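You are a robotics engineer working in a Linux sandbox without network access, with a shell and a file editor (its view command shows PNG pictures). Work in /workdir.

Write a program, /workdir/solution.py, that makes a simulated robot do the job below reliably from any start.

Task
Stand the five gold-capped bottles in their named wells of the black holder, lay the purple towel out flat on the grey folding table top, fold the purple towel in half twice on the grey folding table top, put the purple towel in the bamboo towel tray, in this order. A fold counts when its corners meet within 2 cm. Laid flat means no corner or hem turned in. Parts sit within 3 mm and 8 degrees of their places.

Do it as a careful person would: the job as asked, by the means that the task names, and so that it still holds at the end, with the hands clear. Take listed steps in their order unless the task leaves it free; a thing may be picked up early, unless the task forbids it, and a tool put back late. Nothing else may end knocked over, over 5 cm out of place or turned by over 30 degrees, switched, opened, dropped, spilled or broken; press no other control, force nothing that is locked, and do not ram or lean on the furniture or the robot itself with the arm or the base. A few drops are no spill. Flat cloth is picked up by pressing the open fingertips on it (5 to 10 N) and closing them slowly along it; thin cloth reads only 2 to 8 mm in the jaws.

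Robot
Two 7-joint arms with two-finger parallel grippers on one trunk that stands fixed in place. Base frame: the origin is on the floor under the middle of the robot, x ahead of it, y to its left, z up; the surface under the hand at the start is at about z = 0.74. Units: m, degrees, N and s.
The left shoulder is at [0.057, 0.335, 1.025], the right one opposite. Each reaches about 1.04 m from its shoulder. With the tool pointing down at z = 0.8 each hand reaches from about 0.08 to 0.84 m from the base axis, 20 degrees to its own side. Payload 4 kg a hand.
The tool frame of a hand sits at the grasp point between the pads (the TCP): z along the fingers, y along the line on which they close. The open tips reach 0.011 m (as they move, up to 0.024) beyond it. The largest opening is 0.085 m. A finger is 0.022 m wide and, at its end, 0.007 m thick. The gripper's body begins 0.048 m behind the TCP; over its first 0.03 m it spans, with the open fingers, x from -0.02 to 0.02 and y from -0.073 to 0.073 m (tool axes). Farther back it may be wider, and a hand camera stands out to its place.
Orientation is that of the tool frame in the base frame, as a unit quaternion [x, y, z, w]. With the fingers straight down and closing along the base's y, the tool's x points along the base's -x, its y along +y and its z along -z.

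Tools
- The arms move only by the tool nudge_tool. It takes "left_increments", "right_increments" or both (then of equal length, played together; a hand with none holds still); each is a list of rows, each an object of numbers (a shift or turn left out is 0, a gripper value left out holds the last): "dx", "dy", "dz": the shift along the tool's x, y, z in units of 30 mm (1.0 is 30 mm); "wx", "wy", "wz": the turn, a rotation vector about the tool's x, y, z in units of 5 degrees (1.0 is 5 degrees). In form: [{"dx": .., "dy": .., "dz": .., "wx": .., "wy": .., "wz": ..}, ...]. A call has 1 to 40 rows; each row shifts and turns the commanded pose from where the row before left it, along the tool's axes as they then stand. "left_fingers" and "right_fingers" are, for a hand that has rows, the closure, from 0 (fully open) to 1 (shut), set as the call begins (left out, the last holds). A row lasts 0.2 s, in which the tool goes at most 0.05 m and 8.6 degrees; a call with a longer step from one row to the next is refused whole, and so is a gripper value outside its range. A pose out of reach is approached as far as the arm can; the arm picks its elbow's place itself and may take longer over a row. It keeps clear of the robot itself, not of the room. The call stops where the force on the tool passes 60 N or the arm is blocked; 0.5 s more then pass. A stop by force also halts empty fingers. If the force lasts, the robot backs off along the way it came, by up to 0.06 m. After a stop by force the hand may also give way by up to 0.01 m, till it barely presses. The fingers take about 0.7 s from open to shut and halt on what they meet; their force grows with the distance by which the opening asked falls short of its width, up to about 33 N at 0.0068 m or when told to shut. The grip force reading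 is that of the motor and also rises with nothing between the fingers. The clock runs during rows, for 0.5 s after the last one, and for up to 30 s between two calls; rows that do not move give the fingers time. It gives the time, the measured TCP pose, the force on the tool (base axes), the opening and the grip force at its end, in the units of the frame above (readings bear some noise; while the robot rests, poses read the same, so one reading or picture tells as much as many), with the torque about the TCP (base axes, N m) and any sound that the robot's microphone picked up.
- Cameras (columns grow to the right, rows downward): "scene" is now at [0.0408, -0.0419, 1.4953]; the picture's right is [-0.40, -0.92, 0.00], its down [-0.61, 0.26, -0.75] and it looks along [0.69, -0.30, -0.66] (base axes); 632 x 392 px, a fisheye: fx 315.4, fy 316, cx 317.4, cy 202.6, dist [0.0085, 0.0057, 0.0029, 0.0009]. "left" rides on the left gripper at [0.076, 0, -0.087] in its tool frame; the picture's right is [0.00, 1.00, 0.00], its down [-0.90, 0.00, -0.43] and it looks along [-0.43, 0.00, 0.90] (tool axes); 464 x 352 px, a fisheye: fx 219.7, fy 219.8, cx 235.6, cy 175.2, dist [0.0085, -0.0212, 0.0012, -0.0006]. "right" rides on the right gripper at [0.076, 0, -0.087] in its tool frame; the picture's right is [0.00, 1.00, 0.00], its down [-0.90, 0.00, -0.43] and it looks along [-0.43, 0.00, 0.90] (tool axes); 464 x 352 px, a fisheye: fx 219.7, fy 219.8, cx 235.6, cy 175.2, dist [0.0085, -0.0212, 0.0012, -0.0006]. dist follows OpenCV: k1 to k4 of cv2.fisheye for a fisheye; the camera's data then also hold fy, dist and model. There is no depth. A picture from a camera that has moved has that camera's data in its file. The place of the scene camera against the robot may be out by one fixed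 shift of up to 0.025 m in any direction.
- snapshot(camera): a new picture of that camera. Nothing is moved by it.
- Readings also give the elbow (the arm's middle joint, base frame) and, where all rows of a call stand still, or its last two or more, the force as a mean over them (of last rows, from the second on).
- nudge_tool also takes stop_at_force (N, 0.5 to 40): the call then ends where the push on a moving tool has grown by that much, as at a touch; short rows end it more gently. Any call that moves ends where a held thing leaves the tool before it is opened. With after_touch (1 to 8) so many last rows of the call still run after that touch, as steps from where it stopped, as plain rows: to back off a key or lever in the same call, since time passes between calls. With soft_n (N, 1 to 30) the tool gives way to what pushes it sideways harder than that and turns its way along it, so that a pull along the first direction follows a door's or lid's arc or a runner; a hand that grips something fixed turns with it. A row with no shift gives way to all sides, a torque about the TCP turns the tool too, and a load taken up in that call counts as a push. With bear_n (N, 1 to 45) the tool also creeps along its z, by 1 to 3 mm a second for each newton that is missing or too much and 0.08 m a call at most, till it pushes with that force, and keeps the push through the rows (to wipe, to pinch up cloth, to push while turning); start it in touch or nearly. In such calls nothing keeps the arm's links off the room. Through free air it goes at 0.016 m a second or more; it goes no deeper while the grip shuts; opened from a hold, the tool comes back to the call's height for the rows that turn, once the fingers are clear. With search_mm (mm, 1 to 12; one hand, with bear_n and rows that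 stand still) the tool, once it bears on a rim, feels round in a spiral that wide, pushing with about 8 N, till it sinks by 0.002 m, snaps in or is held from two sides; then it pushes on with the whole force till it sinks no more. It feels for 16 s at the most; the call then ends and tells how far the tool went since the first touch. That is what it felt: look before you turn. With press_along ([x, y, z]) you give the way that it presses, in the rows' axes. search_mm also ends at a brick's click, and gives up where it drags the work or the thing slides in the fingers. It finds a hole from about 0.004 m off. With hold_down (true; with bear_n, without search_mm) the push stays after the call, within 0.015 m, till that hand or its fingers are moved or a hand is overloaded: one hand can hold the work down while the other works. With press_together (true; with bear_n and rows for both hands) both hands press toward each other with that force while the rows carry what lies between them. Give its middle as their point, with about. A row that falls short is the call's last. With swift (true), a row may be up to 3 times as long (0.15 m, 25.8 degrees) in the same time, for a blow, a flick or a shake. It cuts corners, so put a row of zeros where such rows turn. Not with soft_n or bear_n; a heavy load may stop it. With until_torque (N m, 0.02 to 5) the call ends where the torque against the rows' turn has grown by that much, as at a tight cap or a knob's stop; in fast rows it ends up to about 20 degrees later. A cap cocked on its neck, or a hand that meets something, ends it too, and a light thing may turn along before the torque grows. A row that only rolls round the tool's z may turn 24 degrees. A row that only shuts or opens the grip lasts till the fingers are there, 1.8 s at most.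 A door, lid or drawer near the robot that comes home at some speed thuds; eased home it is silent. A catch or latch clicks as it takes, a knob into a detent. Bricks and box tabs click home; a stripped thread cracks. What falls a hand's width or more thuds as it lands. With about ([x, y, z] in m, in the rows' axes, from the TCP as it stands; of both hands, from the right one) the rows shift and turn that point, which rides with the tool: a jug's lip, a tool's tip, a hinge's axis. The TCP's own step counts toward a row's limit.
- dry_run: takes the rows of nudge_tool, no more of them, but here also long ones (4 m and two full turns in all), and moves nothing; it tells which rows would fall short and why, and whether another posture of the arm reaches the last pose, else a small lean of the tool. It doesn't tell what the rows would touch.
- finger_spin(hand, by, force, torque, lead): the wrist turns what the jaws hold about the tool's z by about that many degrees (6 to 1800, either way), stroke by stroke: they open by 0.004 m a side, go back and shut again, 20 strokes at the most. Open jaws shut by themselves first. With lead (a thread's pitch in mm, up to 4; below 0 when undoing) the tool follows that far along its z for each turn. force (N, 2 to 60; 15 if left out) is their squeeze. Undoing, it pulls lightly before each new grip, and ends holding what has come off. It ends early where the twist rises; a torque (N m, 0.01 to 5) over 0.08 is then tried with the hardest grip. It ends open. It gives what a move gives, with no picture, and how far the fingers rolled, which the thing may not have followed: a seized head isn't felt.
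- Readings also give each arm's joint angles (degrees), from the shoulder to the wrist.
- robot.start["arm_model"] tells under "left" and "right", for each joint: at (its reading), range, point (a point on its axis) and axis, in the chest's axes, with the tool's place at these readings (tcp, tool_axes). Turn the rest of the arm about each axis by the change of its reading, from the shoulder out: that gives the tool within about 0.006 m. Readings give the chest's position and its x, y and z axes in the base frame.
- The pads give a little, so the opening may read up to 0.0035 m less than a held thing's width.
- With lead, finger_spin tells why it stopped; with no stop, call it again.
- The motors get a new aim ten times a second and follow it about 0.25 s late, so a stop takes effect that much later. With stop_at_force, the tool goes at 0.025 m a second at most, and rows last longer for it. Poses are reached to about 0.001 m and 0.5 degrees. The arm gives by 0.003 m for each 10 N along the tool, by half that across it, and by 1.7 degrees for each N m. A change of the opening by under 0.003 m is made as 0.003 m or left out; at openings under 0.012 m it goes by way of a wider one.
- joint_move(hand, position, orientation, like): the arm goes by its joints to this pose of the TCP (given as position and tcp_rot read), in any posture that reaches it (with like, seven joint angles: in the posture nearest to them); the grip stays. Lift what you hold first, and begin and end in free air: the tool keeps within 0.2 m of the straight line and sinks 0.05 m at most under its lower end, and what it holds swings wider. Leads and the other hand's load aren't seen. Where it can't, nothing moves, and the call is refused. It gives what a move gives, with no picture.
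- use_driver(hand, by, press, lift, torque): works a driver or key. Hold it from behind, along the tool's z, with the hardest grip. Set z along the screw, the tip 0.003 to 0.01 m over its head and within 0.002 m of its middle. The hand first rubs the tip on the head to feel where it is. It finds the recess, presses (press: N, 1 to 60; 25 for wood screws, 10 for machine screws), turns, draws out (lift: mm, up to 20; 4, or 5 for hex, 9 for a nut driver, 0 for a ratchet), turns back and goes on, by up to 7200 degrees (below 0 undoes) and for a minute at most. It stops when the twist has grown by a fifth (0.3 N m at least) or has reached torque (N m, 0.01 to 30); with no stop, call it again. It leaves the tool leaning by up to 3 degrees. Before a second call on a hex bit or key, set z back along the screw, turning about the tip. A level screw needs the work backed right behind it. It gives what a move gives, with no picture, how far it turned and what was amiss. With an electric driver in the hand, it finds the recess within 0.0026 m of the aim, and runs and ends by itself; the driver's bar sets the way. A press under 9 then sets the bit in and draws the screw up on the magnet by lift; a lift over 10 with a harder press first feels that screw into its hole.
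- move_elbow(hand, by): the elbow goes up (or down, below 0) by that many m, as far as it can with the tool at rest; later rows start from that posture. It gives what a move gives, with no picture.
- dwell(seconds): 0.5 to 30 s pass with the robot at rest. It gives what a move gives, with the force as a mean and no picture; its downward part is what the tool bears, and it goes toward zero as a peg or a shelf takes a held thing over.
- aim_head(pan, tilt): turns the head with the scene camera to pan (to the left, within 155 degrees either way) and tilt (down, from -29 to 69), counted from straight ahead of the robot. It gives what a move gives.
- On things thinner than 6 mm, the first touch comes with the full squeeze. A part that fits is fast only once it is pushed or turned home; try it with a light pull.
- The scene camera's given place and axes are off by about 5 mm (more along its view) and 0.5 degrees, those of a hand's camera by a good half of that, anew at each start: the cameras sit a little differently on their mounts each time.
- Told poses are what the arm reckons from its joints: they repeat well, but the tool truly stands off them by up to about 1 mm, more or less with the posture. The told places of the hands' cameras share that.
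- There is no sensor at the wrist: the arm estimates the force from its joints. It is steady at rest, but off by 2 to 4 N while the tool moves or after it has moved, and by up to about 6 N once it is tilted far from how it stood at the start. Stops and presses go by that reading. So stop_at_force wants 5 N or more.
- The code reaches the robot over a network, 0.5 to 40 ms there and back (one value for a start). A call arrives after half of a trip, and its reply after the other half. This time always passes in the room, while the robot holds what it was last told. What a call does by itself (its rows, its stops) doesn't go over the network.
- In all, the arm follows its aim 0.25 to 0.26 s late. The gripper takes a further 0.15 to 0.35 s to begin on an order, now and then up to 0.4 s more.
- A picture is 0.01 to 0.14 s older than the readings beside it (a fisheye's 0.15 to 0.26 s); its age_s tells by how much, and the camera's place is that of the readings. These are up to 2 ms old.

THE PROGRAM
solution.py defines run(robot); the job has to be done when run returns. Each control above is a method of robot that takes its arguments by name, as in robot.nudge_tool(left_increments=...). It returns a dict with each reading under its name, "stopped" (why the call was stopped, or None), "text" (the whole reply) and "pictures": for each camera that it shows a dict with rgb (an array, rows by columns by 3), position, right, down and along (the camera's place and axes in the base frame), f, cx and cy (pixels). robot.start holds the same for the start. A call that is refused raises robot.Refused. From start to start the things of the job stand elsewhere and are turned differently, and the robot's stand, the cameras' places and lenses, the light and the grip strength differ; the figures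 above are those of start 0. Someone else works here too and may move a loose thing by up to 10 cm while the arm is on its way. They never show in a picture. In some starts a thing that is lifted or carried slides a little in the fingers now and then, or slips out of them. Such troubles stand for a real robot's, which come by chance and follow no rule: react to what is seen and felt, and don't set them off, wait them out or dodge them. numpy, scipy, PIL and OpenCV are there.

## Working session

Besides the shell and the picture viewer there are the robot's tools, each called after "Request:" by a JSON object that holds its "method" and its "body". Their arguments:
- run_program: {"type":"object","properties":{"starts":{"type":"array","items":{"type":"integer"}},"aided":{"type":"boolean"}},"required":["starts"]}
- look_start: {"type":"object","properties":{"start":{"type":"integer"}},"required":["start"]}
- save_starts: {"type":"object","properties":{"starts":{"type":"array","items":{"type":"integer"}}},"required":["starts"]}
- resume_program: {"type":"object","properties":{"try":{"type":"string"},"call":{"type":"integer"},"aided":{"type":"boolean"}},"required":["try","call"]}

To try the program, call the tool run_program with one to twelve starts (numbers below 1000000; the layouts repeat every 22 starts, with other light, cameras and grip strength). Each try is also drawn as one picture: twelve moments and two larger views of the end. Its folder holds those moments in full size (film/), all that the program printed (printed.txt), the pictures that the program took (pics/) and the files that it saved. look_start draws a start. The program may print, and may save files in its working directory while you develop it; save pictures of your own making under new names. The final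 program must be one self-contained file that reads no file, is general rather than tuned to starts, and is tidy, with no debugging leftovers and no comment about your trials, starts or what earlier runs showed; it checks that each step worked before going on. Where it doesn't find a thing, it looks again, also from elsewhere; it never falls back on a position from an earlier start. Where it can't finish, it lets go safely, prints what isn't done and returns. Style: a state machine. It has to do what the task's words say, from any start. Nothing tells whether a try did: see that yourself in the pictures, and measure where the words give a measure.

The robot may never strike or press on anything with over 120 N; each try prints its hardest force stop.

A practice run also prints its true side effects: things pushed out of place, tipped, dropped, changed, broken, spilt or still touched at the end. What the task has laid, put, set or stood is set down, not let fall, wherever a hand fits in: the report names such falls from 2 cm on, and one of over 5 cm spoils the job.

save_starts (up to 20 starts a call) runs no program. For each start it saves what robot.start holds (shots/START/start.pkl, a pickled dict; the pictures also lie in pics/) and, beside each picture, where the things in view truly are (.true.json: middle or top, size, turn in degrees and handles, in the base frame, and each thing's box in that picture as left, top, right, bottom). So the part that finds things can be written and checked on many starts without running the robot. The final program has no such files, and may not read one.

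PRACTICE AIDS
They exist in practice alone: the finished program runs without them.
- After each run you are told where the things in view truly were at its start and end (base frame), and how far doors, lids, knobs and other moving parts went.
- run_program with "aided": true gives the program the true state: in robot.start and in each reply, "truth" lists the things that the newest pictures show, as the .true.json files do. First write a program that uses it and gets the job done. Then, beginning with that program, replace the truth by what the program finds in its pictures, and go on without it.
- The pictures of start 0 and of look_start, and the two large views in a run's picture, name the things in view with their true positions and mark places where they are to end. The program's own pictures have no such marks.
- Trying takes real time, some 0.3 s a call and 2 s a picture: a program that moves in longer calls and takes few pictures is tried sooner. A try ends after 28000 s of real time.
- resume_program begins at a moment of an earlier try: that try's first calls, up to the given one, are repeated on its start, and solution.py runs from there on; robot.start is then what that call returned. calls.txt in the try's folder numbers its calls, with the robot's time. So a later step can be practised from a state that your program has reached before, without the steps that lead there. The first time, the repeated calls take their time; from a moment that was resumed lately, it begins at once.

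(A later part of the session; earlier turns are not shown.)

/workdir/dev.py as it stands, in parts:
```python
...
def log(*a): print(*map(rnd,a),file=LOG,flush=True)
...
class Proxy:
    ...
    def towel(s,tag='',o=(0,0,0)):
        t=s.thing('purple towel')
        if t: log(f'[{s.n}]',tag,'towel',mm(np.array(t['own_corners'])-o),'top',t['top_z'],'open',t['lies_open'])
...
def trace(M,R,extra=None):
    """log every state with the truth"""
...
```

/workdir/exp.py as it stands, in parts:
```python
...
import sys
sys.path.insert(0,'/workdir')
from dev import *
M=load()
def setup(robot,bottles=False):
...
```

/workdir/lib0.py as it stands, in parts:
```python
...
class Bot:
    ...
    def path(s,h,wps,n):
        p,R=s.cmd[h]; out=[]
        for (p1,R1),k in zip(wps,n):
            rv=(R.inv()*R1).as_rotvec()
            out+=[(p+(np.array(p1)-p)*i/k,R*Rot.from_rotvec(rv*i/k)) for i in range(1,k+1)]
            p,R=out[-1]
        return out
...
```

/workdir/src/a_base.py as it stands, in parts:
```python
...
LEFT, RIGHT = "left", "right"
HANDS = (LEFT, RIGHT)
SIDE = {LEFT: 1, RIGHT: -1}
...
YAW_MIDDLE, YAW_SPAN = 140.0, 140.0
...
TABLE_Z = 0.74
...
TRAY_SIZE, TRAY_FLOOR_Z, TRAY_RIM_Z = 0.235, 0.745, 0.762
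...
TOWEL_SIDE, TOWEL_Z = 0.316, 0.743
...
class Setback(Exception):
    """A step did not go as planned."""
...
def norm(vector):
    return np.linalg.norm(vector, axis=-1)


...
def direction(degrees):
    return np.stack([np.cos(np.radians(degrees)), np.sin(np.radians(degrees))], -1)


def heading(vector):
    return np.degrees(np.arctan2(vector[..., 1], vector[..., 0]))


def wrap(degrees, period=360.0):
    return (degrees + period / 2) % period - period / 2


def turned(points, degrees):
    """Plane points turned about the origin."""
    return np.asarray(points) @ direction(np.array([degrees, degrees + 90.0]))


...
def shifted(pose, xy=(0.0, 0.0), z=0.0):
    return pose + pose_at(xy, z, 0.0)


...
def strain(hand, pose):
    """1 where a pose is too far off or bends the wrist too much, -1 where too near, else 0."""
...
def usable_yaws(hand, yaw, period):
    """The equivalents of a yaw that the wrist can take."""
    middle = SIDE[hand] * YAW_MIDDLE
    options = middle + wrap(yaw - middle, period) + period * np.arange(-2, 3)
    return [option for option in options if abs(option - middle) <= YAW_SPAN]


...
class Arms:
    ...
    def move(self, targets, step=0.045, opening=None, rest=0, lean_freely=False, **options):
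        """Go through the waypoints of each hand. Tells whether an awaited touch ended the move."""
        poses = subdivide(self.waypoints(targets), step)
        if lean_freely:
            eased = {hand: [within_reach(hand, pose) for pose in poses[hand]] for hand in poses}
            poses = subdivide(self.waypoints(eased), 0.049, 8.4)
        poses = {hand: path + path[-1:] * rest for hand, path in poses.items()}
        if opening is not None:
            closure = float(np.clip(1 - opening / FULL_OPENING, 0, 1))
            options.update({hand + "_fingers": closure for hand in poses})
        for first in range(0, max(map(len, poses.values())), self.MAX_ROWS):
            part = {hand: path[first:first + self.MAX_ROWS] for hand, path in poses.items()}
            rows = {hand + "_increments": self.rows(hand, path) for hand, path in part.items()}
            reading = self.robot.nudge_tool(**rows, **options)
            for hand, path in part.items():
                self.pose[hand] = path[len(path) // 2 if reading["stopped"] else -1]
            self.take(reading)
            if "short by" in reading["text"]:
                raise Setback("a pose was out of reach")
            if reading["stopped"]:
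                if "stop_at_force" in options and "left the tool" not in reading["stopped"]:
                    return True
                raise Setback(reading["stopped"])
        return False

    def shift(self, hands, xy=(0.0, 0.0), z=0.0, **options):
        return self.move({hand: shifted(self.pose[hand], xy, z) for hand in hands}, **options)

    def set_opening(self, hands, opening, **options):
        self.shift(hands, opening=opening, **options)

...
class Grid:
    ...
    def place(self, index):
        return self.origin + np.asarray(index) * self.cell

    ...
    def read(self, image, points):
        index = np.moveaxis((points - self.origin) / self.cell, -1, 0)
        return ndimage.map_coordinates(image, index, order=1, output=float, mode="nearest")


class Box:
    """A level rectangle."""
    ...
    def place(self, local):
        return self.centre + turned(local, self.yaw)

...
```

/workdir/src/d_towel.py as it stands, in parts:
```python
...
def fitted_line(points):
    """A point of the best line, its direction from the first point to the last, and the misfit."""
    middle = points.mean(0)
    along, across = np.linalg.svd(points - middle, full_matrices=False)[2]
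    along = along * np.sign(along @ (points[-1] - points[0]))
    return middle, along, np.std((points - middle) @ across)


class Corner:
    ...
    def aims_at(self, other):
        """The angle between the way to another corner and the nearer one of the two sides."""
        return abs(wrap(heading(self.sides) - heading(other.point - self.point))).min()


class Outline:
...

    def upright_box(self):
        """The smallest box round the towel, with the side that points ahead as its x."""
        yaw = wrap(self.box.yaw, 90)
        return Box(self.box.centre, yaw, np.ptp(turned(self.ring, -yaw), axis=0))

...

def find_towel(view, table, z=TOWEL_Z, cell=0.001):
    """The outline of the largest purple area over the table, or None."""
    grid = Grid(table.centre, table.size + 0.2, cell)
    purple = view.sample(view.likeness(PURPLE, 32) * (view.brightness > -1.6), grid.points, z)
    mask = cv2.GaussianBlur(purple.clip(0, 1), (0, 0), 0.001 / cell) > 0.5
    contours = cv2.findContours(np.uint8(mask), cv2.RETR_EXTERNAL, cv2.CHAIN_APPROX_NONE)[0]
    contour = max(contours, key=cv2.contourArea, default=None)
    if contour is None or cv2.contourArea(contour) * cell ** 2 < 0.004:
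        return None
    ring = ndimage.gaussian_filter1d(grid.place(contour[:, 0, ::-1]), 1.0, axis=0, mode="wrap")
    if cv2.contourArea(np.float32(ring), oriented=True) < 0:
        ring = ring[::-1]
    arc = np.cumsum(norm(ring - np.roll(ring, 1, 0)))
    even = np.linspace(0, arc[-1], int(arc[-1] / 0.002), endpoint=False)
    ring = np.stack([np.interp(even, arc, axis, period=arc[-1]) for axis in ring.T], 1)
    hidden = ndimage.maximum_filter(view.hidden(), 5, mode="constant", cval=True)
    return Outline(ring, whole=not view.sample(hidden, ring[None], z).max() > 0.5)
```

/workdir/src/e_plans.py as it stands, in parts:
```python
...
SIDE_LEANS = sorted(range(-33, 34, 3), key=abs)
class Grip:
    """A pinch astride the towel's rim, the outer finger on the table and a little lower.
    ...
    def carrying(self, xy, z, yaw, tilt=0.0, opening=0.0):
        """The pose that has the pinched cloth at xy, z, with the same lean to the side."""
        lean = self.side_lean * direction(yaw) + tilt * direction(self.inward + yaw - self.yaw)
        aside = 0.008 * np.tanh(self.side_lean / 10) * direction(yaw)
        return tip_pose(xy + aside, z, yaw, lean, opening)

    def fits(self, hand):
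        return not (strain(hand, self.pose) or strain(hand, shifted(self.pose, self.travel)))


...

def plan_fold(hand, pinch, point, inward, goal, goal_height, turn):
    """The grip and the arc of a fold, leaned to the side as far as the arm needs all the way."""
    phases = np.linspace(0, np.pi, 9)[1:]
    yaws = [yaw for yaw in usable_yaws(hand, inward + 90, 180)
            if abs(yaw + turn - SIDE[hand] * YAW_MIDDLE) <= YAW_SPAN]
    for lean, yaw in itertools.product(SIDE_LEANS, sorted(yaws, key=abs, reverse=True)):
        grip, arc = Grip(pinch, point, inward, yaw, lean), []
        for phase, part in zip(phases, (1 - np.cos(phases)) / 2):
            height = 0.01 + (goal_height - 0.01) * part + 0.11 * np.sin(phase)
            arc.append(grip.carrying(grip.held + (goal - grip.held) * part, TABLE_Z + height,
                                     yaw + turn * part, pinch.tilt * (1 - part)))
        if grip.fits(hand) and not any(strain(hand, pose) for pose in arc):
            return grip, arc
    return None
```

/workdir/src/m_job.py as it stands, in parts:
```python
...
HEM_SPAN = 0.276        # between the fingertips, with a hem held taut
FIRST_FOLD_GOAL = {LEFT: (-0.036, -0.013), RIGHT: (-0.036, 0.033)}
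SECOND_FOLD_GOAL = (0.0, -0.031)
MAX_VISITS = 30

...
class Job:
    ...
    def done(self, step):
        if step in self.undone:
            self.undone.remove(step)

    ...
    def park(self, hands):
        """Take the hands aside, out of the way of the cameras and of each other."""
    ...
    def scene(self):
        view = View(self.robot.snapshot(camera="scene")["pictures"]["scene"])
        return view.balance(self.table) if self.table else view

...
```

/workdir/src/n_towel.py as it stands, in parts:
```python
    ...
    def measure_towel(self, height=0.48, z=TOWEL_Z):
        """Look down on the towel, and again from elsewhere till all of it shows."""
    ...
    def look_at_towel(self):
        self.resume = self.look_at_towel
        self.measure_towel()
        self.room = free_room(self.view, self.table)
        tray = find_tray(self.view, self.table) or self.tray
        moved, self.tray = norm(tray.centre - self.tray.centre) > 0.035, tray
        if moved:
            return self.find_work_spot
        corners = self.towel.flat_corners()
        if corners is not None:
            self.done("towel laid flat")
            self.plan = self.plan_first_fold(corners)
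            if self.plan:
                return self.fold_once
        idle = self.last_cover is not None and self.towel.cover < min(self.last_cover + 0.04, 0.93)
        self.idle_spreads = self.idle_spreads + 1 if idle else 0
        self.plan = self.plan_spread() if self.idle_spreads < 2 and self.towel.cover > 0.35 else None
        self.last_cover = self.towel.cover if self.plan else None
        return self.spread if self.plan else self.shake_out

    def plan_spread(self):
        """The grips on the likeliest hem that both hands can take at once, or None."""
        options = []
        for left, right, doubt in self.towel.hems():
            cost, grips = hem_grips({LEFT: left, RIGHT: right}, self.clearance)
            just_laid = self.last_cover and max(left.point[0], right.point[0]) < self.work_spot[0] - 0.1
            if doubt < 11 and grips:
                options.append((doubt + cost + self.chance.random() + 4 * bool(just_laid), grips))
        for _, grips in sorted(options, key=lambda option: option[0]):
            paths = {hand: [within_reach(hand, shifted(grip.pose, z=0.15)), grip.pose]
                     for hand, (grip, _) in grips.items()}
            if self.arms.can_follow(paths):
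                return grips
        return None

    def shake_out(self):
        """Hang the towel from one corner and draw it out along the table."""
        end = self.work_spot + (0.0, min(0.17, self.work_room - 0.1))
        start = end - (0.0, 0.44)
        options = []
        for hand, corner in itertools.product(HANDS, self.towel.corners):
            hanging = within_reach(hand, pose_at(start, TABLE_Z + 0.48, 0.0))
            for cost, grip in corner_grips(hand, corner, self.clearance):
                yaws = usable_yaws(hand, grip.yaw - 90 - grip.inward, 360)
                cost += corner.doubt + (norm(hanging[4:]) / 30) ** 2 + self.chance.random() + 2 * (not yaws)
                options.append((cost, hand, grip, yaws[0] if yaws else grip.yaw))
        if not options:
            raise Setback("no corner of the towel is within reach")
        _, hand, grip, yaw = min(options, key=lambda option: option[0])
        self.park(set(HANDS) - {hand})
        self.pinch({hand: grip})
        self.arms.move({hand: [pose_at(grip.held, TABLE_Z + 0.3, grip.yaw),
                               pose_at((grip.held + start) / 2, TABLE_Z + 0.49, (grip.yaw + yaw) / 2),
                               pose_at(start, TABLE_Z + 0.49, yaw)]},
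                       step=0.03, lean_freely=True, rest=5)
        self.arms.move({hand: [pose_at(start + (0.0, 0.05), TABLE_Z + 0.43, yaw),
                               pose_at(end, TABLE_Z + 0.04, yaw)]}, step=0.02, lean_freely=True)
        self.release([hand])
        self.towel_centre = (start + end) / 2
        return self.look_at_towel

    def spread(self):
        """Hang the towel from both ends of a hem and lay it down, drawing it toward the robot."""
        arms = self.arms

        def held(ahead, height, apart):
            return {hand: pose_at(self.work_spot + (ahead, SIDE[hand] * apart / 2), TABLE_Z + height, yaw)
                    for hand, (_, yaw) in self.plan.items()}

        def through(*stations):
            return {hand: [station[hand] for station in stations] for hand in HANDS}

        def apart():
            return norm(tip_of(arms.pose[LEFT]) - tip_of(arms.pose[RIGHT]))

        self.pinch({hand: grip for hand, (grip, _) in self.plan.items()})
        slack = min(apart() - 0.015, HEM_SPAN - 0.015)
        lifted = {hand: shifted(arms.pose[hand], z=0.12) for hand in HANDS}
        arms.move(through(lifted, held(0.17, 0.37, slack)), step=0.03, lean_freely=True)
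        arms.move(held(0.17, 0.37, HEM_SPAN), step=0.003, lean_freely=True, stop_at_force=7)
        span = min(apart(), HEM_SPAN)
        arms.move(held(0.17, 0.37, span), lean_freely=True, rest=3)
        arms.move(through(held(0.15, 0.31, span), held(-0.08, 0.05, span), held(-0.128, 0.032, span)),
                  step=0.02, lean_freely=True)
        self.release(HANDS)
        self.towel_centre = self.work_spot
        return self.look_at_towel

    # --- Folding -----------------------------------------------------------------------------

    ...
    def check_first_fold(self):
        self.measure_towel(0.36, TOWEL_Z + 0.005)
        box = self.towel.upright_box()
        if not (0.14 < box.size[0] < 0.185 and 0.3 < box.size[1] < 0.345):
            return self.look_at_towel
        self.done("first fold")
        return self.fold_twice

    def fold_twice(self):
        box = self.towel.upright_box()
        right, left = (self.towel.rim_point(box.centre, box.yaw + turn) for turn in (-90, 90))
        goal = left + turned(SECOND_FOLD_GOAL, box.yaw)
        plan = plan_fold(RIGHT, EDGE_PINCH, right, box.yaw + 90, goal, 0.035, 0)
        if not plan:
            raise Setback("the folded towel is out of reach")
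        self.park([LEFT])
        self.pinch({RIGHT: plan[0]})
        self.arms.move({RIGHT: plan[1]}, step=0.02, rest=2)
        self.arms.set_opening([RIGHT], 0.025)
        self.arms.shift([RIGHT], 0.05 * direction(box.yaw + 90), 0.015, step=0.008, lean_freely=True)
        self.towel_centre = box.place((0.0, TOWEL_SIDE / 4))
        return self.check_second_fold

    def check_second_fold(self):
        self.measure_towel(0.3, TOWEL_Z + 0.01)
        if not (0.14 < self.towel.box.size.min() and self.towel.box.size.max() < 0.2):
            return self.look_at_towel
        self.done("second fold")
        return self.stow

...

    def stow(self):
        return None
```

```bash
cd /workdir; python - <<'E'
p='/workdir/src/d_towel.py'; s=open(p).read()
old=s[s.index('    def upright_box'):s.index('def find_towel')]
new='''    def side(self, way):
        """The middle part of the side that faces this way."""
        out, along = turned(self.ring - self.box.centre, -way).T
        points = np.flatnonzero((out > 0) & (abs(along) < 0.36 * np.ptp(along)))
        return self.ring[points[np.argsort(along[points])]]

    def frame(self):
        """The box that is square to the far side and runs through the middles of all sides."""
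        yaw = heading(fitted_line(self.side(wrap(self.box.yaw, 90)))[1]) - 90
        far, left, near, right = (np.median((self.side(way) - self.box.centre) @ direction(way))
                                  for way in yaw + np.arange(0, 360, 90))
        return Box(self.box.centre + turned((far - near, left - right), yaw) / 2, yaw,
                   (far + near, left + right))

    def hems(self):
        """Ordered pairs of corners that may be the ends of one hem, each with its doubt."""
        for a, b in itertools.permutations(self.corners, 2):
            length = norm(a.point - b.point)
            if 0.19 < length < TOWEL_SIDE + 0.025:
                across = (self.ring - a.point) @ direction(heading(b.point - a.point) + 90)
                beyond = min(across.max(), -across.min())
                yield a, b, (min(a.doubt, 5) + min(b.doubt, 5) + abs(length - TOWEL_SIDE) / 0.04
                             + (a.aims_at(b) + b.aims_at(a)) / 30 + (beyond / 0.035) ** 2)


'''
s=s.replace(old,new); open(p,'w').write(s)

p='/workdir/src/a_base.py'; s=open(p).read()
s=s.replace('''            if "short by" in reading["text"]:
                raise Setback("a pose was out of reach")
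''','''            missed = max(norm((self.pose[hand] - path[-1])[:3]) for hand, path in part.items())
            if "short by" in reading["text"] and missed > 0.005:
                raise Setback("a pose was out of reach")
''')
open(p,'w').write(s)

p='/workdir/src/e_plans.py'; s=open(p).read()
s=s.replace('''def plan_fold(hand, pinch, point, inward, goal, goal_height, turn):''','''def plan_fold(hand, pinch, point, inward, goal, goal_height, turn, goal_tilt=0.0):''')
s=s.replace("yaw + turn * part, pinch.tilt * (1 - part)))","yaw + turn * part, pinch.tilt + (goal_tilt - pinch.tilt) * part))")
s+='''

def plan_transfer(hand, pinch, point, inward, length, tray):
    """The grip on the folded towel, the way up and over the tray, and the way down into it."""
    ways = wrap(tray.yaw + np.arange(0, 360, 90) + 45 * round(inward / 45 % 2) - inward)
    turn = ways[np.argmin(abs(ways))]
    yaws = sorted(usable_yaws(hand, inward + 90, 180), key=lambda yaw: abs(abs(yaw) - YAW_MIDDLE))
    for lean, yaw in itertools.product(SIDE_LEANS, yaws):
        grip = Grip(pinch, point, inward, yaw, lean)
        hanging = length - norm(grip.held - point)
        end = tray.centre + (length / 2 - hanging) * direction(inward + turn)
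        rise = [(hanging * 0.7 * (1 - np.cos(phase)), hanging * np.sin(phase))
                for phase in np.radians([30, 60, 90])] + [(hanging * 0.7, hanging + 0.085)]
        up = [grip.carrying(grip.held + gone * direction(inward), TABLE_Z + 0.015 + height, yaw, pinch.tilt)
              for gone, height in rise]
        down = [grip.carrying(end + gone * direction(inward + turn), TRAY_FLOOR_Z + 0.02 + height,
                              yaw + turn, pinch.tilt) for gone, height in rise[::-1] + [(0, 0)]]
        if grip.fits(hand) and not any(strain(hand, pose) for pose in down[1:]):
            return grip, up + down[:1], down[1:], inward + turn
    return None
'''
open(p,'w').write(s)

p='/workdir/src/n_towel.py'; s=open(p).read()
s=s.replace("if self.idle_spreads < 2 and self.towel.cover > 0.35 else None","if self.idle_spreads < 2 else None")
s=s.replace("if doubt < 11 and grips:","if doubt < 13 and grips:")
s=s.replace('''                yaws = usable_yaws(hand, grip.yaw - 90 - grip.inward, 360)
                cost += corner.doubt + (norm(hanging[4:]) / 30) ** 2 + self.chance.random() + 2 * (not yaws)
                options.append((cost, hand, grip, yaws[0] if yaws else grip.yaw))
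''','''                trailing = wrap(grip.yaw - 90 - grip.inward - SIDE[hand] * YAW_MIDDLE)
                cost += corner.doubt + (norm(hanging[4:]) / 30) ** 2 + (abs(trailing) > 90)
                yaw = SIDE[hand] * YAW_MIDDLE + np.clip(trailing, -90, 90)
                options.append((cost + self.chance.random(), hand, grip, yaw))
''')
old=s[s.index("        arms.move(through(lifted, held(0.17"):s.index("        self.towel_centre = self.work_spot\n        return self.look_at_towel\n\n    # --- Folding")]
new='''        arms.move(through(lifted, held(0.22, 0.36, slack)), step=0.03, lean_freely=True)
        arms.move(held(0.22, 0.36, HEM_SPAN), step=0.003, lean_freely=True, stop_at_force=7)
        span = min(apart(), HEM_SPAN)
        arms.move(held(0.22, 0.36, span), lean_freely=True, rest=3)
        arms.move(through(held(0.2, 0.32, span), held(0.08, 0.25, span), held(-0.08, 0.07, span),
                          held(-0.128, V['release'], span)), step=0.02, lean_freely=True)
        arms.set_opening(HANDS, 0.04)
        arms.move({hand: [shifted(arms.pose[hand], (-0.02, SIDE[hand] * 0.02), height) for height in V['comb']]
                   for hand in HANDS}, step=0.015, lean_freely=True)
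'''
s=s.replace(old,new)
s=s.replace("self.towel.upright_box()","self.towel.frame()")
old=s[s.index("    def fold_twice"):s.index("    def check_second_fold")]
new='''    def fold_twice(self):
        box = self.towel.frame()
        pinch = V['pinch2']
        point = box.place(box.size * (0.5, -0.5) - (V['from_far'], 0.0))
        depth = pinch.inset + (pinch.opening - pinch.thickness) / 2
        goal = point + turned((V['dx'], TOWEL_SIDE - depth + V['dy']), box.yaw)
        for tilt in V['tilts']:
            plan = plan_fold(RIGHT, pinch, point, box.yaw + 90, goal, V['h'], 0, tilt)
            if plan:
                break
        if not plan:
            raise Setback("the folded towel is out of reach")
        self.park([LEFT])
        self.pinch({RIGHT: plan[0]})
        self.arms.move({RIGHT: plan[1]}, step=0.02, rest=2)
        self.arms.set_opening([RIGHT], V['open'])
        self.arms.shift([RIGHT], V['comb2'][0] * direction(box.yaw + 90), V['comb2'][1], step=0.008, lean_freely=True)
        self.towel_centre = box.place((0.0, TOWEL_SIDE / 4))
        return self.check_second_fold

'''
s=s.replace(old,new)
old=s[s.index("    def stow"):]
new='''    def stow(self):
        """Lift the towel by an edge and lay it in the tray."""
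        box = self.towel.frame()
        hand, way, pinch = V['carry']
        reach = norm(box.size) / 2 if way % 90 else box.size[way // 90 % 2] / 2
        plan = plan_transfer(hand, pinch, box.place(reach * direction(way)), box.yaw + way + 180, 2 * reach, self.tray)
        if not plan:
            raise Setback("the folded towel is out of reach")
        grip, over, down, inward = plan
        self.park(set(HANDS) - {hand})
        self.pinch({hand: grip})
        self.arms.move({hand: over}, step=0.02, lean_freely=True, rest=3)
        self.scene()
        self.arms.move({hand: down}, step=0.01, rest=2)
        self.arms.set_opening([hand], 0.05)
        self.arms.shift([hand], -0.01 * direction(inward), 0.06, step=0.01, lean_freely=True)
        self.towel_centre = self.tray.centre
        return self.check_tray

    def check_tray(self):
        self.measure_towel(0.3, TRAY_FLOOR_Z + 0.013)
        self.done("towel in the tray")
        return None
'''
s=s.replace(old,new)
open(p,'w').write(s)
p='/workdir/src/m_job.py'; s=open(p).read()
s=s.replace("FIRST_FOLD_GOAL = {LEFT: (-0.036, -0.013), RIGHT: (-0.036, 0.033)}\nSECOND_FOLD_GOAL = (0.0, -0.031)\n","FIRST_FOLD_GOAL = {LEFT: (-0.031, -0.008), RIGHT: (-0.036, 0.03)}\n")
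open(p,'w').write(s)
E
sed -i 's/upright_box()/frame()/' exp.py
cat > solution.py <<'E'
import sys
sys.path.insert(0,'/workdir')
from exp import *
M.MAX_VISITS=5
P=M.Pinch; L,Rt=M.LEFT,M.RIGHT
k=[242,243,244,245,247,248,250,251,254,257].index(START)
M.V=V=dict(release=.045,comb=(.015,.06),pinch2=P(.045,.019,8,.008),from_far=.07,dx=.005,dy=-.003,tilts=(0,),h=.035,open=.03,comb2=(.06,.012))
if k%2: V.update(release=.032,comb=(0.0,.06))
V.update([dict(),dict(tilts=(-30,-22,-15,0),h=.03),dict(pinch2=P(.058,.025,7,.01),comb2=(.075,.012)),dict(pinch2=P(.058,.025,7,.01),comb2=(.075,.012),tilts=(-30,-22,-15,0),h=.03),dict(from_far=.05)][k//2])
S=P(.07,.03,8,.014)
V['carry']=[(L,90,S),(Rt,0,S),(Rt,225,S),(Rt,270,S),(Rt,180,S)][k%5]
def run(robot):
    log(V)
    R,extra=setup(robot)
    trace(M,R,extra); M.run(R)
E
python tools/tw.py v/a.jpg 0.17 0.0013 6 $(ls runs/026_start*/p017*look_at_towel*.pkl)
```

```text
time 0.1827864646911621
```

View /workdir/v/a.jpg

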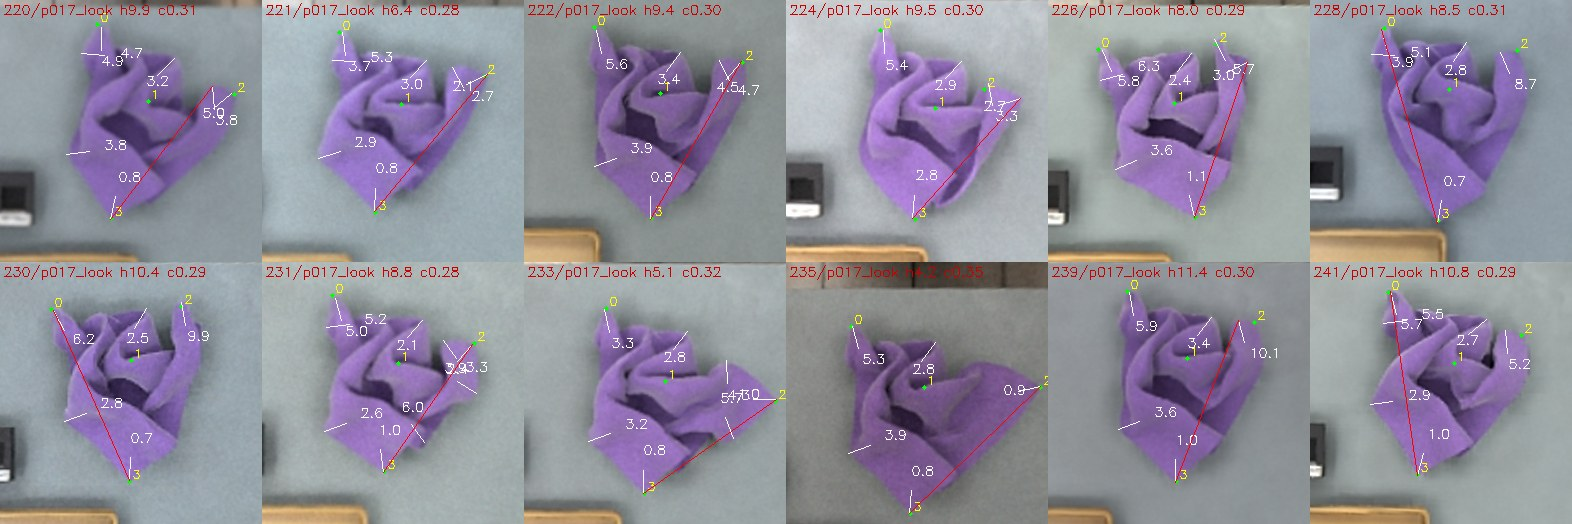

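Request:
{"method": "run_program", "body": {"starts": [242,243,244,245,247,248,250,251,254,257], "aided": true}}

```text
start 242: the program ran to its end; ended at 236 s after 102 calls; force stops 0; side effects: none; picture: runs/028_start242/film.png
truly, at the start (base frame, m): green cuticle gel bottle middle [0.389, 0.255, 0.777], turned 135.0 degrees; blue primer bottle middle [0.462, 0.245, 0.777], turned -123.0 degrees; pink base coat bottle middle [0.586, 0.256, 0.777], turned -14.0 degrees; red color coat bottle middle [0.543, 0.317, 0.777], turned -161.0 degrees; white top coat bottle middle [0.536, 0.248, 0.777], turned 65.0 degrees; purple towel middle [0.775, -0.05, 0.759], its own corners [[0.893, 0.004, 0.744], [0.793, -0.063, 0.743], [0.802, -0.173, 0.743], [0.641, -0.014, 0.743]], 31% lying open; grey folding table top top [0.62, -0.27, 0.74], turned -90.0 degrees; towel tray top [0.48, 0.07, 0.745], turned -90.0 degrees; bamboo towel tray middle [0.48, 0.07, 0.751], turned -90.0 degrees; black bottle holder middle [0.67, 0.202, 0.751], turned -90.0 degrees
truly, at the end (base frame, m): green cuticle gel bottle middle [0.389, 0.255, 0.777], turned 135.0 degrees; blue primer bottle middle [0.462, 0.245, 0.777], turned -123.0 degrees; pink base coat bottle middle [0.586, 0.256, 0.777], turned -14.0 degrees; red color coat bottle middle [0.543, 0.317, 0.777], turned -161.0 degrees; white top coat bottle middle [0.536, 0.248, 0.777], turned 65.0 degrees; purple towel middle [0.477, 0.085, 0.761], its own corners [[0.541, 0.133, 0.754], [0.559, 0.142, 0.749], [0.562, 0.13, 0.767], [0.541, 0.164, 0.751]], 27% lying open; grey folding table top top [0.62, -0.27, 0.74], turned -90.0 degrees; towel tray top [0.48, 0.07, 0.745], turned -90.0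 degrees; folded yellow t-shirt middle [0.48, -0.745, 0.771], turned -89.0 degrees; folded yellow t-shirt middle [0.49, -0.741, 0.75], turned -91.0 degrees; bamboo towel tray middle [0.48, 0.07, 0.751], turned -90.0 degrees; black bottle holder middle [0.67, 0.202, 0.751], turned -90.0 degrees
Not done: bottles in their wells

start 243: the program ran to its end; ended at 57 s after 33 calls; force stops 0; side effects: none; picture: runs/028_start243/film.png
truly, at the start (base frame, m): green cuticle gel bottle middle [0.287, 0.285, 0.777], turned -86.0 degrees; blue primer bottle middle [0.49, 0.338, 0.777], turned -85.0 degrees; pink base coat bottle middle [0.445, 0.285, 0.777], turned -168.0 degrees; red color coat bottle middle [0.286, 0.363, 0.777], turned -22.0 degrees; white top coat bottle middle [0.358, 0.314, 0.777], turned -100.0 degrees; purple towel middle [0.679, -0.047, 0.761], its own corners [[0.786, 0.02, 0.748], [0.692, -0.059, 0.742], [0.728, -0.168, 0.748], [0.552, -0.027, 0.743]], 28% lying open; grey folding table top top [0.52, -0.22, 0.74], turned -90.0 degrees; towel tray top [0.38, 0.12, 0.745], turned -90.0 degrees; black bottle holder middle [0.57, 0.252, 0.751], turned -90.0 degrees; bamboo towel tray middle [0.38, 0.12, 0.751], turned -90.0 degrees
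truly, at the end (base frame, m): green cuticle gel bottle middle [0.287, 0.285, 0.777], turned -86.0 degrees; blue primer bottle middle [0.49, 0.338, 0.777], turned -85.0 degrees; pink base coat bottle middle [0.445, 0.285, 0.777], turned -168.0 degrees; red color coat bottle middle [0.286, 0.363, 0.777], turned -22.0 degrees; white top coat bottle middle [0.358, 0.314, 0.777], turned -100.0 degrees; purple towel middle [0.679, -0.047, 0.761], its own corners [[0.786, 0.02, 0.748], [0.692, -0.059, 0.742], [0.728, -0.168, 0.748], [0.552, -0.027, 0.743]], 28% lying open; grey folding table top top [0.52, -0.22, 0.74], turned -90.0 degrees; towel tray top [0.38, 0.12, 0.745], turned -90.0 degrees; folded yellow t-shirt middle [0.38, -0.695, 0.771], turned -89.0 degrees; folded yellow t-shirt middle [0.39, -0.691, 0.75], turned -91.0 degrees; black bottle holder middle [0.57, 0.252, 0.751], turned -90.0 degrees; small yellow t-shirt middle [0.642, -0.662, 0.77], its own corners (two of the hem, then the upper outer ends) [[0.607, -0.678, 0.748], [0.634, -0.68, 0.741], [0.699, -0.748, 0.741], [0.613, -0.562, 0.741]], the middle of its top edge [0.684, -0.637, 0.741], 21% lying open; bamboo towel tray middle [0.38, 0.12, 0.751], turned -90.0 degrees
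look_at_towel: stopped in row 15 (left hand): the arm was blocked; the commanded pose is now the measured one
look_at_towel: a pose was out of reach
look_at_towel: a pose was out of reach
look_at_towel: a pose was out of reach
look_at_towel: a pose was out of reach
Not done: bottles in their wells; towel laid flat; first fold; second fold; towel in the tray

start 244: the program ran to its end; ended at 217 s after 87 calls; force stops 0; side effects: none; picture: runs/028_start244/film.png
truly, at the start (base frame, m): green cuticle gel bottle middle [0.444, 0.417, 0.777], turned 50.0 degrees; blue primer bottle middle [0.428, 0.356, 0.777], turned 104.0 degrees; pink base coat bottle middle [0.358, 0.328, 0.777], turned -95.0 degrees; red color coat bottle middle [0.375, 0.406, 0.777], turned -25.0 degrees; white top coat bottle middle [0.307, 0.425, 0.777], turned 13.0 degrees; purple towel middle [0.7, -0.017, 0.759], its own corners [[0.806, 0.06, 0.746], [0.721, -0.025, 0.742], [0.761, -0.131, 0.748], [0.558, -0.014, 0.743]], 31% lying open; grey folding table top top [0.57, -0.17, 0.74], turned -90.0 degrees; towel tray top [0.43, 0.17, 0.745], turned -90.0 degrees; black bottle holder middle [0.62, 0.302, 0.751], turned -90.0 degrees; bamboo towel tray middle [0.43, 0.17, 0.751], turned -90.0 degrees
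truly, at the end (base frame, m): green cuticle gel bottle middle [0.444, 0.417, 0.777], turned 50.0 degrees; blue primer bottle middle [0.428, 0.356, 0.777], turned 104.0 degrees; pink base coat bottle middle [0.358, 0.328, 0.777], turned -95.0 degrees; red color coat bottle middle [0.375, 0.406, 0.777], turned -25.0 degrees; white top coat bottle middle [0.307, 0.425, 0.777], turned 13.0 degrees; purple towel middle [0.416, 0.14, 0.77], its own corners [[0.454, 0.175, 0.748], [0.456, 0.193, 0.765], [0.464, 0.22, 0.748], [0.46, 0.185, 0.751]], 20% lying open; grey folding table top top [0.57, -0.17, 0.74], turned -90.0 degrees; towel tray top [0.43, 0.17, 0.745], turned -90.0 degrees; folded yellow t-shirt middle [0.43, -0.645, 0.771], turned -89.0 degrees; folded yellow t-shirt middle [0.44, -0.641, 0.75], turned -91.0 degrees; bamboo towel tray middle [0.43, 0.17, 0.751], turned -90.0 degrees; black bottle holder middle [0.62, 0.302, 0.751], turned -90.0 degrees; small yellow t-shirt middle [0.692, -0.612, 0.77], its own corners (two of the hem, then the upper outer ends) [[0.657, -0.628, 0.748], [0.684, -0.63, 0.741], [0.749, -0.698, 0.741], [0.663, -0.512, 0.741]], the middle of its top edge [0.734, -0.587, 0.741], 21% lying open
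Not done: bottles in their wells

start 245: the program ran to its end; ended at 205 s after 86 calls; force stops 0; side effects: none; picture: runs/028_start245/film.png
truly, at the start (base frame, m): green cuticle gel bottle middle [0.373, 0.314, 0.777], turned 148.0 degrees; blue primer bottle middle [0.364, 0.382, 0.777], turned 65.0 degrees; pink base coat bottle middle [0.278, 0.293, 0.777], turned 41.0 degrees; red color coat bottle middle [0.449, 0.365, 0.777], turned -127.0 degrees; white top coat bottle middle [0.44, 0.301, 0.777], turned 90.0 degrees; purple towel middle [0.679, -0.016, 0.759], its own corners [[0.794, 0.042, 0.746], [0.696, -0.035, 0.742], [0.686, -0.174, 0.743], [0.546, -0.016, 0.743]], 34% lying open; grey folding table top top [0.52, -0.22, 0.74], turned -90.0 degrees; towel tray top [0.38, 0.12, 0.745], turned -90.0 degrees; black bottle holder middle [0.57, 0.252, 0.751], turned -90.0 degrees; bamboo towel tray middle [0.38, 0.12, 0.751], turned -90.0 degrees
truly, at the end (base frame, m): green cuticle gel bottle middle [0.373, 0.314, 0.777], turned 148.0 degrees; blue primer bottle middle [0.364, 0.382, 0.777], turned 65.0 degrees; pink base coat bottle middle [0.278, 0.293, 0.777], turned 41.0 degrees; red color coat bottle middle [0.449, 0.365, 0.777], turned -127.0 degrees; white top coat bottle middle [0.44, 0.301, 0.777], turned 90.0 degrees; purple towel middle [0.377, 0.077, 0.763], its own corners [[0.429, 0.149, 0.748], [0.437, 0.145, 0.767], [0.456, 0.153, 0.749], [0.441, 0.153, 0.754]], 25% lying open; grey folding table top top [0.52, -0.22, 0.74], turned -90.0 degrees; towel tray top [0.38, 0.12, 0.745], turned -90.0 degrees; folded yellow t-shirt middle [0.38, -0.695, 0.771], turned -89.0 degrees; folded yellow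 t-shirt middle [0.39, -0.69, 0.75], turned -91.0 degrees; black bottle holder middle [0.57, 0.252, 0.751], turned -90.0 degrees; small yellow t-shirt middle [0.642, -0.662, 0.77], its own corners (two of the hem, then the upper outer ends) [[0.607, -0.678, 0.748], [0.635, -0.68, 0.741], [0.699, -0.747, 0.741], [0.614, -0.562, 0.741]], the middle of its top edge [0.684, -0.636, 0.741], 21% lying open; bamboo towel tray middle [0.38, 0.12, 0.751], turned -90.0 degrees
Not done: bottles in their wells

start 247: the program ran to its end; ended at 203 s after 88 calls; force stops 0; side effects: none; picture: runs/028_start247/film.png
truly, at the start (base frame, m): green cuticle gel bottle middle [0.568, 0.24, 0.777], turned -3.0 degrees; blue primer bottle middle [0.368, 0.312, 0.777], turned 101.0 degrees; pink base coat bottle middle [0.429, 0.233, 0.777], turned 151.0 degrees; red color coat bottle middle [0.593, 0.312, 0.777], turned 19.0 degrees; white top coat bottle middle [0.523, 0.295, 0.777], turned 119.0 degrees; purple towel middle [0.787, -0.025, 0.76], its own corners [[0.904, 0.036, 0.746], [0.803, -0.032, 0.743], [0.774, -0.187, 0.743], [0.662, -0.024, 0.743]], 34% lying open; grey folding table top top [0.62, -0.27, 0.74], turned -90.0 degrees; towel tray top [0.48, 0.07, 0.745], turned -90.0 degrees; bamboo towel tray middle [0.48, 0.07, 0.751], turned -90.0 degrees; black bottle holder middle [0.67, 0.202, 0.751], turned -90.0 degrees
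truly, at the end (base frame, m): green cuticle gel bottle middle [0.568, 0.24, 0.777], turned -3.0 degrees; blue primer bottle middle [0.368, 0.312, 0.777], turned 101.0 degrees; pink base coat bottle middle [0.429, 0.233, 0.777], turned 151.0 degrees; red color coat bottle middle [0.593, 0.312, 0.777], turned 19.0 degrees; white top coat bottle middle [0.523, 0.295, 0.777], turned 119.0 degrees; purple towel middle [0.466, 0.065, 0.763], its own corners [[0.503, 0.123, 0.748], [0.522, 0.13, 0.748], [0.516, 0.147, 0.748], [0.492, 0.139, 0.749]], 23% lying open; grey folding table top top [0.62, -0.27, 0.74], turned -90.0 degrees; towel tray top [0.48, 0.07, 0.745], turned -90.0 degrees; folded yellow t-shirt middle [0.48, -0.745, 0.771], turned -89.0 degrees; folded yellow t-shirt middle [0.49, -0.741, 0.75], turned -91.0 degrees; bamboo towel tray middle [0.48, 0.07, 0.751], turned -90.0 degrees; black bottle holder middle [0.67, 0.202, 0.751], turned -90.0 degrees
Not done: bottles in their wells

start 248: the program ran to its end; ended at 285 s after 123 calls; force stops 0; side effects: none; picture: runs/028_start248/film.png
truly, at the start (base frame, m): green cuticle gel bottle middle [0.501, 0.392, 0.777], turned 85.0 degrees; blue primer bottle middle [0.442, 0.353, 0.777], turned 115.0 degrees; pink base coat bottle middle [0.452, 0.428, 0.777], turned -172.0 degrees; red color coat bottle middle [0.55, 0.333, 0.777], turned -152.0 degrees; white top coat bottle middle [0.377, 0.363, 0.777], turned -134.0 degrees; purple towel middle [0.776, 0.05, 0.76], its own corners [[0.86, 0.147, 0.748], [0.791, 0.048, 0.742], [0.867, -0.006, 0.764], [0.642, 0.021, 0.743]], 29% lying open; grey folding table top top [0.62, -0.17, 0.74], turned -90.0 degrees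; towel tray top [0.48, 0.17, 0.745], turned -90.0 degrees; bamboo towel tray middle [0.48, 0.17, 0.751], turned -90.0 degrees; black bottle holder middle [0.67, 0.302, 0.751], turned -90.0 degrees
truly, at the end (base frame, m): green cuticle gel bottle middle [0.501, 0.392, 0.777], turned 85.0 degrees; blue primer bottle middle [0.442, 0.353, 0.777], turned 115.0 degrees; pink base coat bottle middle [0.452, 0.428, 0.777], turned -172.0 degrees; red color coat bottle middle [0.55, 0.333, 0.777], turned -152.0 degrees; white top coat bottle middle [0.377, 0.363, 0.777], turned -134.0 degrees; purple towel middle [0.484, 0.172, 0.764], its own corners [[0.55, 0.211, 0.753], [0.544, 0.22, 0.76], [0.548, 0.245, 0.749], [0.546, 0.239, 0.763]], 22% lying open; grey folding table top top [0.62, -0.17, 0.74], turned -90.0 degrees; towel tray top [0.48, 0.17, 0.745], turned -90.0 degrees; folded yellow t-shirt middle [0.48, -0.645, 0.771], turned -89.0 degrees; folded yellow t-shirt middle [0.49, -0.641, 0.75], turned -91.0 degrees; bamboo towel tray middle [0.48, 0.17, 0.751], turned -90.0 degrees; black bottle holder middle [0.67, 0.302, 0.751], turned -90.0 degrees
Not done: bottles in their wells

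start 250: the program ran to its end; ended at 304 s after 124 calls; force stops 0; side effects: none; picture: runs/028_start250/film.png
truly, at the start (base frame, m): green cuticle gel bottle middle [0.461, 0.298, 0.777], turned -49.0 degrees; blue primer bottle middle [0.373, 0.231, 0.777], turned -39.0 degrees; pink base coat bottle middle [0.546, 0.307, 0.777], turned -18.0 degrees; red color coat bottle middle [0.452, 0.234, 0.777], turned -117.0 degrees; white top coat bottle middle [0.319, 0.306, 0.777], turned -133.0 degrees; purple towel middle [0.707, -0.044, 0.759], its own corners [[0.806, 0.033, 0.744], [0.726, -0.051, 0.743], [0.777, -0.14, 0.743], [0.556, -0.037, 0.743]], 32% lying open; grey folding table top top [0.57, -0.27, 0.74], turned -90.0 degrees; towel tray top [0.43, 0.07, 0.745], turned -90.0 degrees; black bottle holder middle [0.62, 0.202, 0.751], turned -90.0 degrees; bamboo towel tray middle [0.43, 0.07, 0.751], turned -90.0 degrees
truly, at the end (base frame, m): green cuticle gel bottle middle [0.461, 0.298, 0.777], turned -49.0 degrees; blue primer bottle middle [0.373, 0.231, 0.777], turned -39.0 degrees; pink base coat bottle middle [0.546, 0.307, 0.777], turned -18.0 degrees; red color coat bottle middle [0.452, 0.234, 0.777], turned -117.0 degrees; white top coat bottle middle [0.319, 0.306, 0.777], turned -133.0 degrees; purple towel middle [0.456, 0.06, 0.759], its own corners [[0.516, 0.132, 0.749], [0.536, 0.115, 0.749], [0.524, 0.14, 0.758], [0.532, 0.145, 0.753]], 27% lying open; grey folding table top top [0.57, -0.27, 0.74], turned -90.0 degrees; towel tray top [0.43, 0.07, 0.745], turned -90.0 degrees; folded yellow t-shirt middle [0.43, -0.745, 0.771], turned -89.0 degrees; folded yellow t-shirt middle [0.44,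 -0.74, 0.75], turned -91.0 degrees; bamboo towel tray middle [0.43, 0.07, 0.751], turned -90.0 degrees; black bottle holder middle [0.62, 0.202, 0.751], turned -90.0 degrees; small yellow t-shirt middle [0.692, -0.712, 0.77], its own corners (two of the hem, then the upper outer ends) [[0.657, -0.728, 0.748], [0.685, -0.73, 0.741], [0.749, -0.797, 0.741], [0.664, -0.612, 0.741]], the middle of its top edge [0.734, -0.686, 0.741], 21% lying open
Not done: bottles in their wells

start 251: the program ran to its end; ended at 216 s after 90 calls; force stops 0; side effects: none; picture: runs/028_start251/film.png
truly, at the start (base frame, m): green cuticle gel bottle middle [0.487, 0.239, 0.777], turned 66.0 degrees; blue primer bottle middle [0.479, 0.302, 0.777], turned 85.0 degrees; pink base coat bottle middle [0.386, 0.297, 0.777], turned -47.0 degrees; red color coat bottle middle [0.541, 0.289, 0.777], turned -133.0 degrees; white top coat bottle middle [0.358, 0.225, 0.777], turned -99.0 degrees; purple towel middle [0.731, -0.122, 0.76], its own corners [[0.845, -0.049, 0.748], [0.745, -0.13, 0.743], [0.764, -0.271, 0.743], [0.598, -0.126, 0.743]], 33% lying open; grey folding table top top [0.57, -0.27, 0.74], turned -90.0 degrees; towel tray top [0.43, 0.07, 0.745], turned -90.0 degrees; black bottle holder middle [0.62, 0.202, 0.751], turned -90.0 degrees; bamboo towel tray middle [0.43, 0.07, 0.751], turned -90.0 degrees
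truly, at the end (base frame, m): green cuticle gel bottle middle [0.487, 0.239, 0.777], turned 66.0 degrees; blue primer bottle middle [0.479, 0.302, 0.777], turned 85.0 degrees; pink base coat bottle middle [0.386, 0.297, 0.777], turned -47.0 degrees; red color coat bottle middle [0.541, 0.289, 0.777], turned -133.0 degrees; white top coat bottle middle [0.358, 0.225, 0.777], turned -99.0 degrees; purple towel middle [0.4, 0.031, 0.773], its own corners [[0.424, 0.051, 0.748], [0.443, 0.077, 0.757], [0.445, 0.092, 0.748], [0.425, 0.066, 0.749]], 18% lying open; grey folding table top top [0.57, -0.27, 0.74], turned -90.0 degrees; towel tray top [0.43, 0.07, 0.745], turned -90.0 degrees; folded yellow t-shirt middle [0.43, -0.745, 0.771], turned -89.0 degrees; folded yellow t-shirt middle [0.44, -0.74, 0.75], turned -91.0 degrees; bamboo towel tray middle [0.43, 0.07, 0.751], turned -90.0 degrees; black bottle holder middle [0.62, 0.202, 0.751], turned -90.0 degrees; small yellow t-shirt middle [0.692, -0.712, 0.77], its own corners (two of the hem, then the upper outer ends) [[0.657, -0.728, 0.748], [0.685, -0.73, 0.741], [0.749, -0.797, 0.741], [0.664, -0.612, 0.741]], the middle of its top edge [0.734, -0.686, 0.741], 21% lying open
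Not done: bottles in their wells

start 254: the program ran to its end; ended at 198 s after 86 calls; force stops 0; side effects: none; picture: runs/028_start254/film.png
truly, at the start (base frame, m): green cuticle gel bottle middle [0.395, 0.305, 0.777], turned -28.0 degrees; blue primer bottle middle [0.357, 0.374, 0.777], turned -93.0 degrees; pink base coat bottle middle [0.459, 0.356, 0.777], turned -128.0 degrees; red color coat bottle middle [0.509, 0.38, 0.777], turned 175.0 degrees; white top coat bottle middle [0.536, 0.304, 0.777], turned 136.0 degrees; purple towel middle [0.734, -0.056, 0.76], its own corners [[0.847, 0.007, 0.746], [0.747, -0.065, 0.743], [0.754, -0.205, 0.743], [0.592, -0.031, 0.743]], 34% lying open; grey folding table top top [0.57, -0.22, 0.74], turned -90.0 degrees; towel tray top [0.43, 0.12, 0.745], turned -90.0 degrees; black bottle holder middle [0.62, 0.252, 0.751], turned -90.0 degrees; bamboo towel tray middle [0.43, 0.12, 0.751], turned -90.0 degrees
truly, at the end (base frame, m): green cuticle gel bottle middle [0.395, 0.305, 0.777], turned -28.0 degrees; blue primer bottle middle [0.357, 0.374, 0.777], turned -93.0 degrees; pink base coat bottle middle [0.459, 0.356, 0.777], turned -128.0 degrees; red color coat bottle middle [0.509, 0.38, 0.777], turned 175.0 degrees; white top coat bottle middle [0.536, 0.304, 0.777], turned 136.0 degrees; purple towel middle [0.439, 0.083, 0.763], its own corners [[0.499, 0.149, 0.748], [0.509, 0.154, 0.772], [0.48, 0.171, 0.761], [0.44, 0.15, 0.751]], 23% lying open; grey folding table top top [0.57, -0.22, 0.74], turned -90.0 degrees; towel tray top [0.43, 0.12, 0.745], turned -90.0 degrees; folded yellow t-shirt middle [0.43, -0.695, 0.771], turned -89.0 degrees; folded yellow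 t-shirt middle [0.44, -0.69, 0.75], turned -91.0 degrees; bamboo towel tray middle [0.43, 0.12, 0.751], turned -90.0 degrees; black bottle holder middle [0.62, 0.252, 0.751], turned -90.0 degrees; small yellow t-shirt middle [0.692, -0.662, 0.77], its own corners (two of the hem, then the upper outer ends) [[0.657, -0.678, 0.748], [0.685, -0.68, 0.741], [0.749, -0.747, 0.741], [0.664, -0.562, 0.741]], the middle of its top edge [0.734, -0.636, 0.741], 21% lying open
Not done: bottles in their wells

start 257: the program ran to its end; ended at 204 s after 86 calls; force stops 0; side effects: none; picture: runs/028_start257/film.png
truly, at the start (base frame, m): green cuticle gel bottle middle [0.324, 0.246, 0.777], turned 163.0 degrees; blue primer bottle middle [0.554, 0.249, 0.777], turned -87.0 degrees; pink base coat bottle middle [0.504, 0.23, 0.777], turned -137.0 degrees; red color coat bottle middle [0.395, 0.252, 0.777], turned 176.0 degrees; white top coat bottle middle [0.388, 0.303, 0.777], turned 166.0 degrees; purple towel middle [0.716, -0.095, 0.76], its own corners [[0.818, -0.011, 0.745], [0.739, -0.106, 0.743], [0.739, -0.257, 0.743], [0.575, -0.088, 0.743]], 35% lying open; grey folding table top top [0.57, -0.27, 0.74], turned -90.0 degrees; towel tray top [0.43, 0.07, 0.745], turned -90.0 degrees; black bottle holder middle [0.62, 0.202, 0.751], turned -90.0 degrees; bamboo towel tray middle [0.43, 0.07, 0.751], turned -90.0 degrees
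truly, at the end (base frame, m): green cuticle gel bottle middle [0.324, 0.246, 0.777], turned 163.0 degrees; blue primer bottle middle [0.554, 0.249, 0.777], turned -87.0 degrees; pink base coat bottle middle [0.504, 0.23, 0.777], turned -137.0 degrees; red color coat bottle middle [0.395, 0.252, 0.777], turned 176.0 degrees; white top coat bottle middle [0.388, 0.303, 0.777], turned 166.0 degrees; purple towel middle [0.415, 0.061, 0.758], its own corners [[0.493, 0.113, 0.748], [0.514, 0.112, 0.753], [0.501, 0.125, 0.748], [0.474, 0.134, 0.752]], 28% lying open; grey folding table top top [0.57, -0.27, 0.74], turned -90.0 degrees; towel tray top [0.43, 0.07, 0.745], turned -90.0 degrees; folded yellow t-shirt middle [0.43, -0.745, 0.771], turned -89.0 degrees; folded yellow t-shirt middle [0.44, -0.74, 0.75], turned -91.0 degrees; bamboo towel tray middle [0.43, 0.07, 0.751], turned -90.0 degrees; black bottle holder middle [0.62, 0.202, 0.751], turned -90.0 degrees; small yellow t-shirt middle [0.692, -0.712, 0.77], its own corners (two of the hem, then the upper outer ends) [[0.657, -0.728, 0.748], [0.685, -0.73, 0.741], [0.749, -0.797, 0.741], [0.664, -0.612, 0.741]], the middle of its top edge [0.734, -0.686, 0.741], 21% lying open
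Not done: bottles in their wells
```

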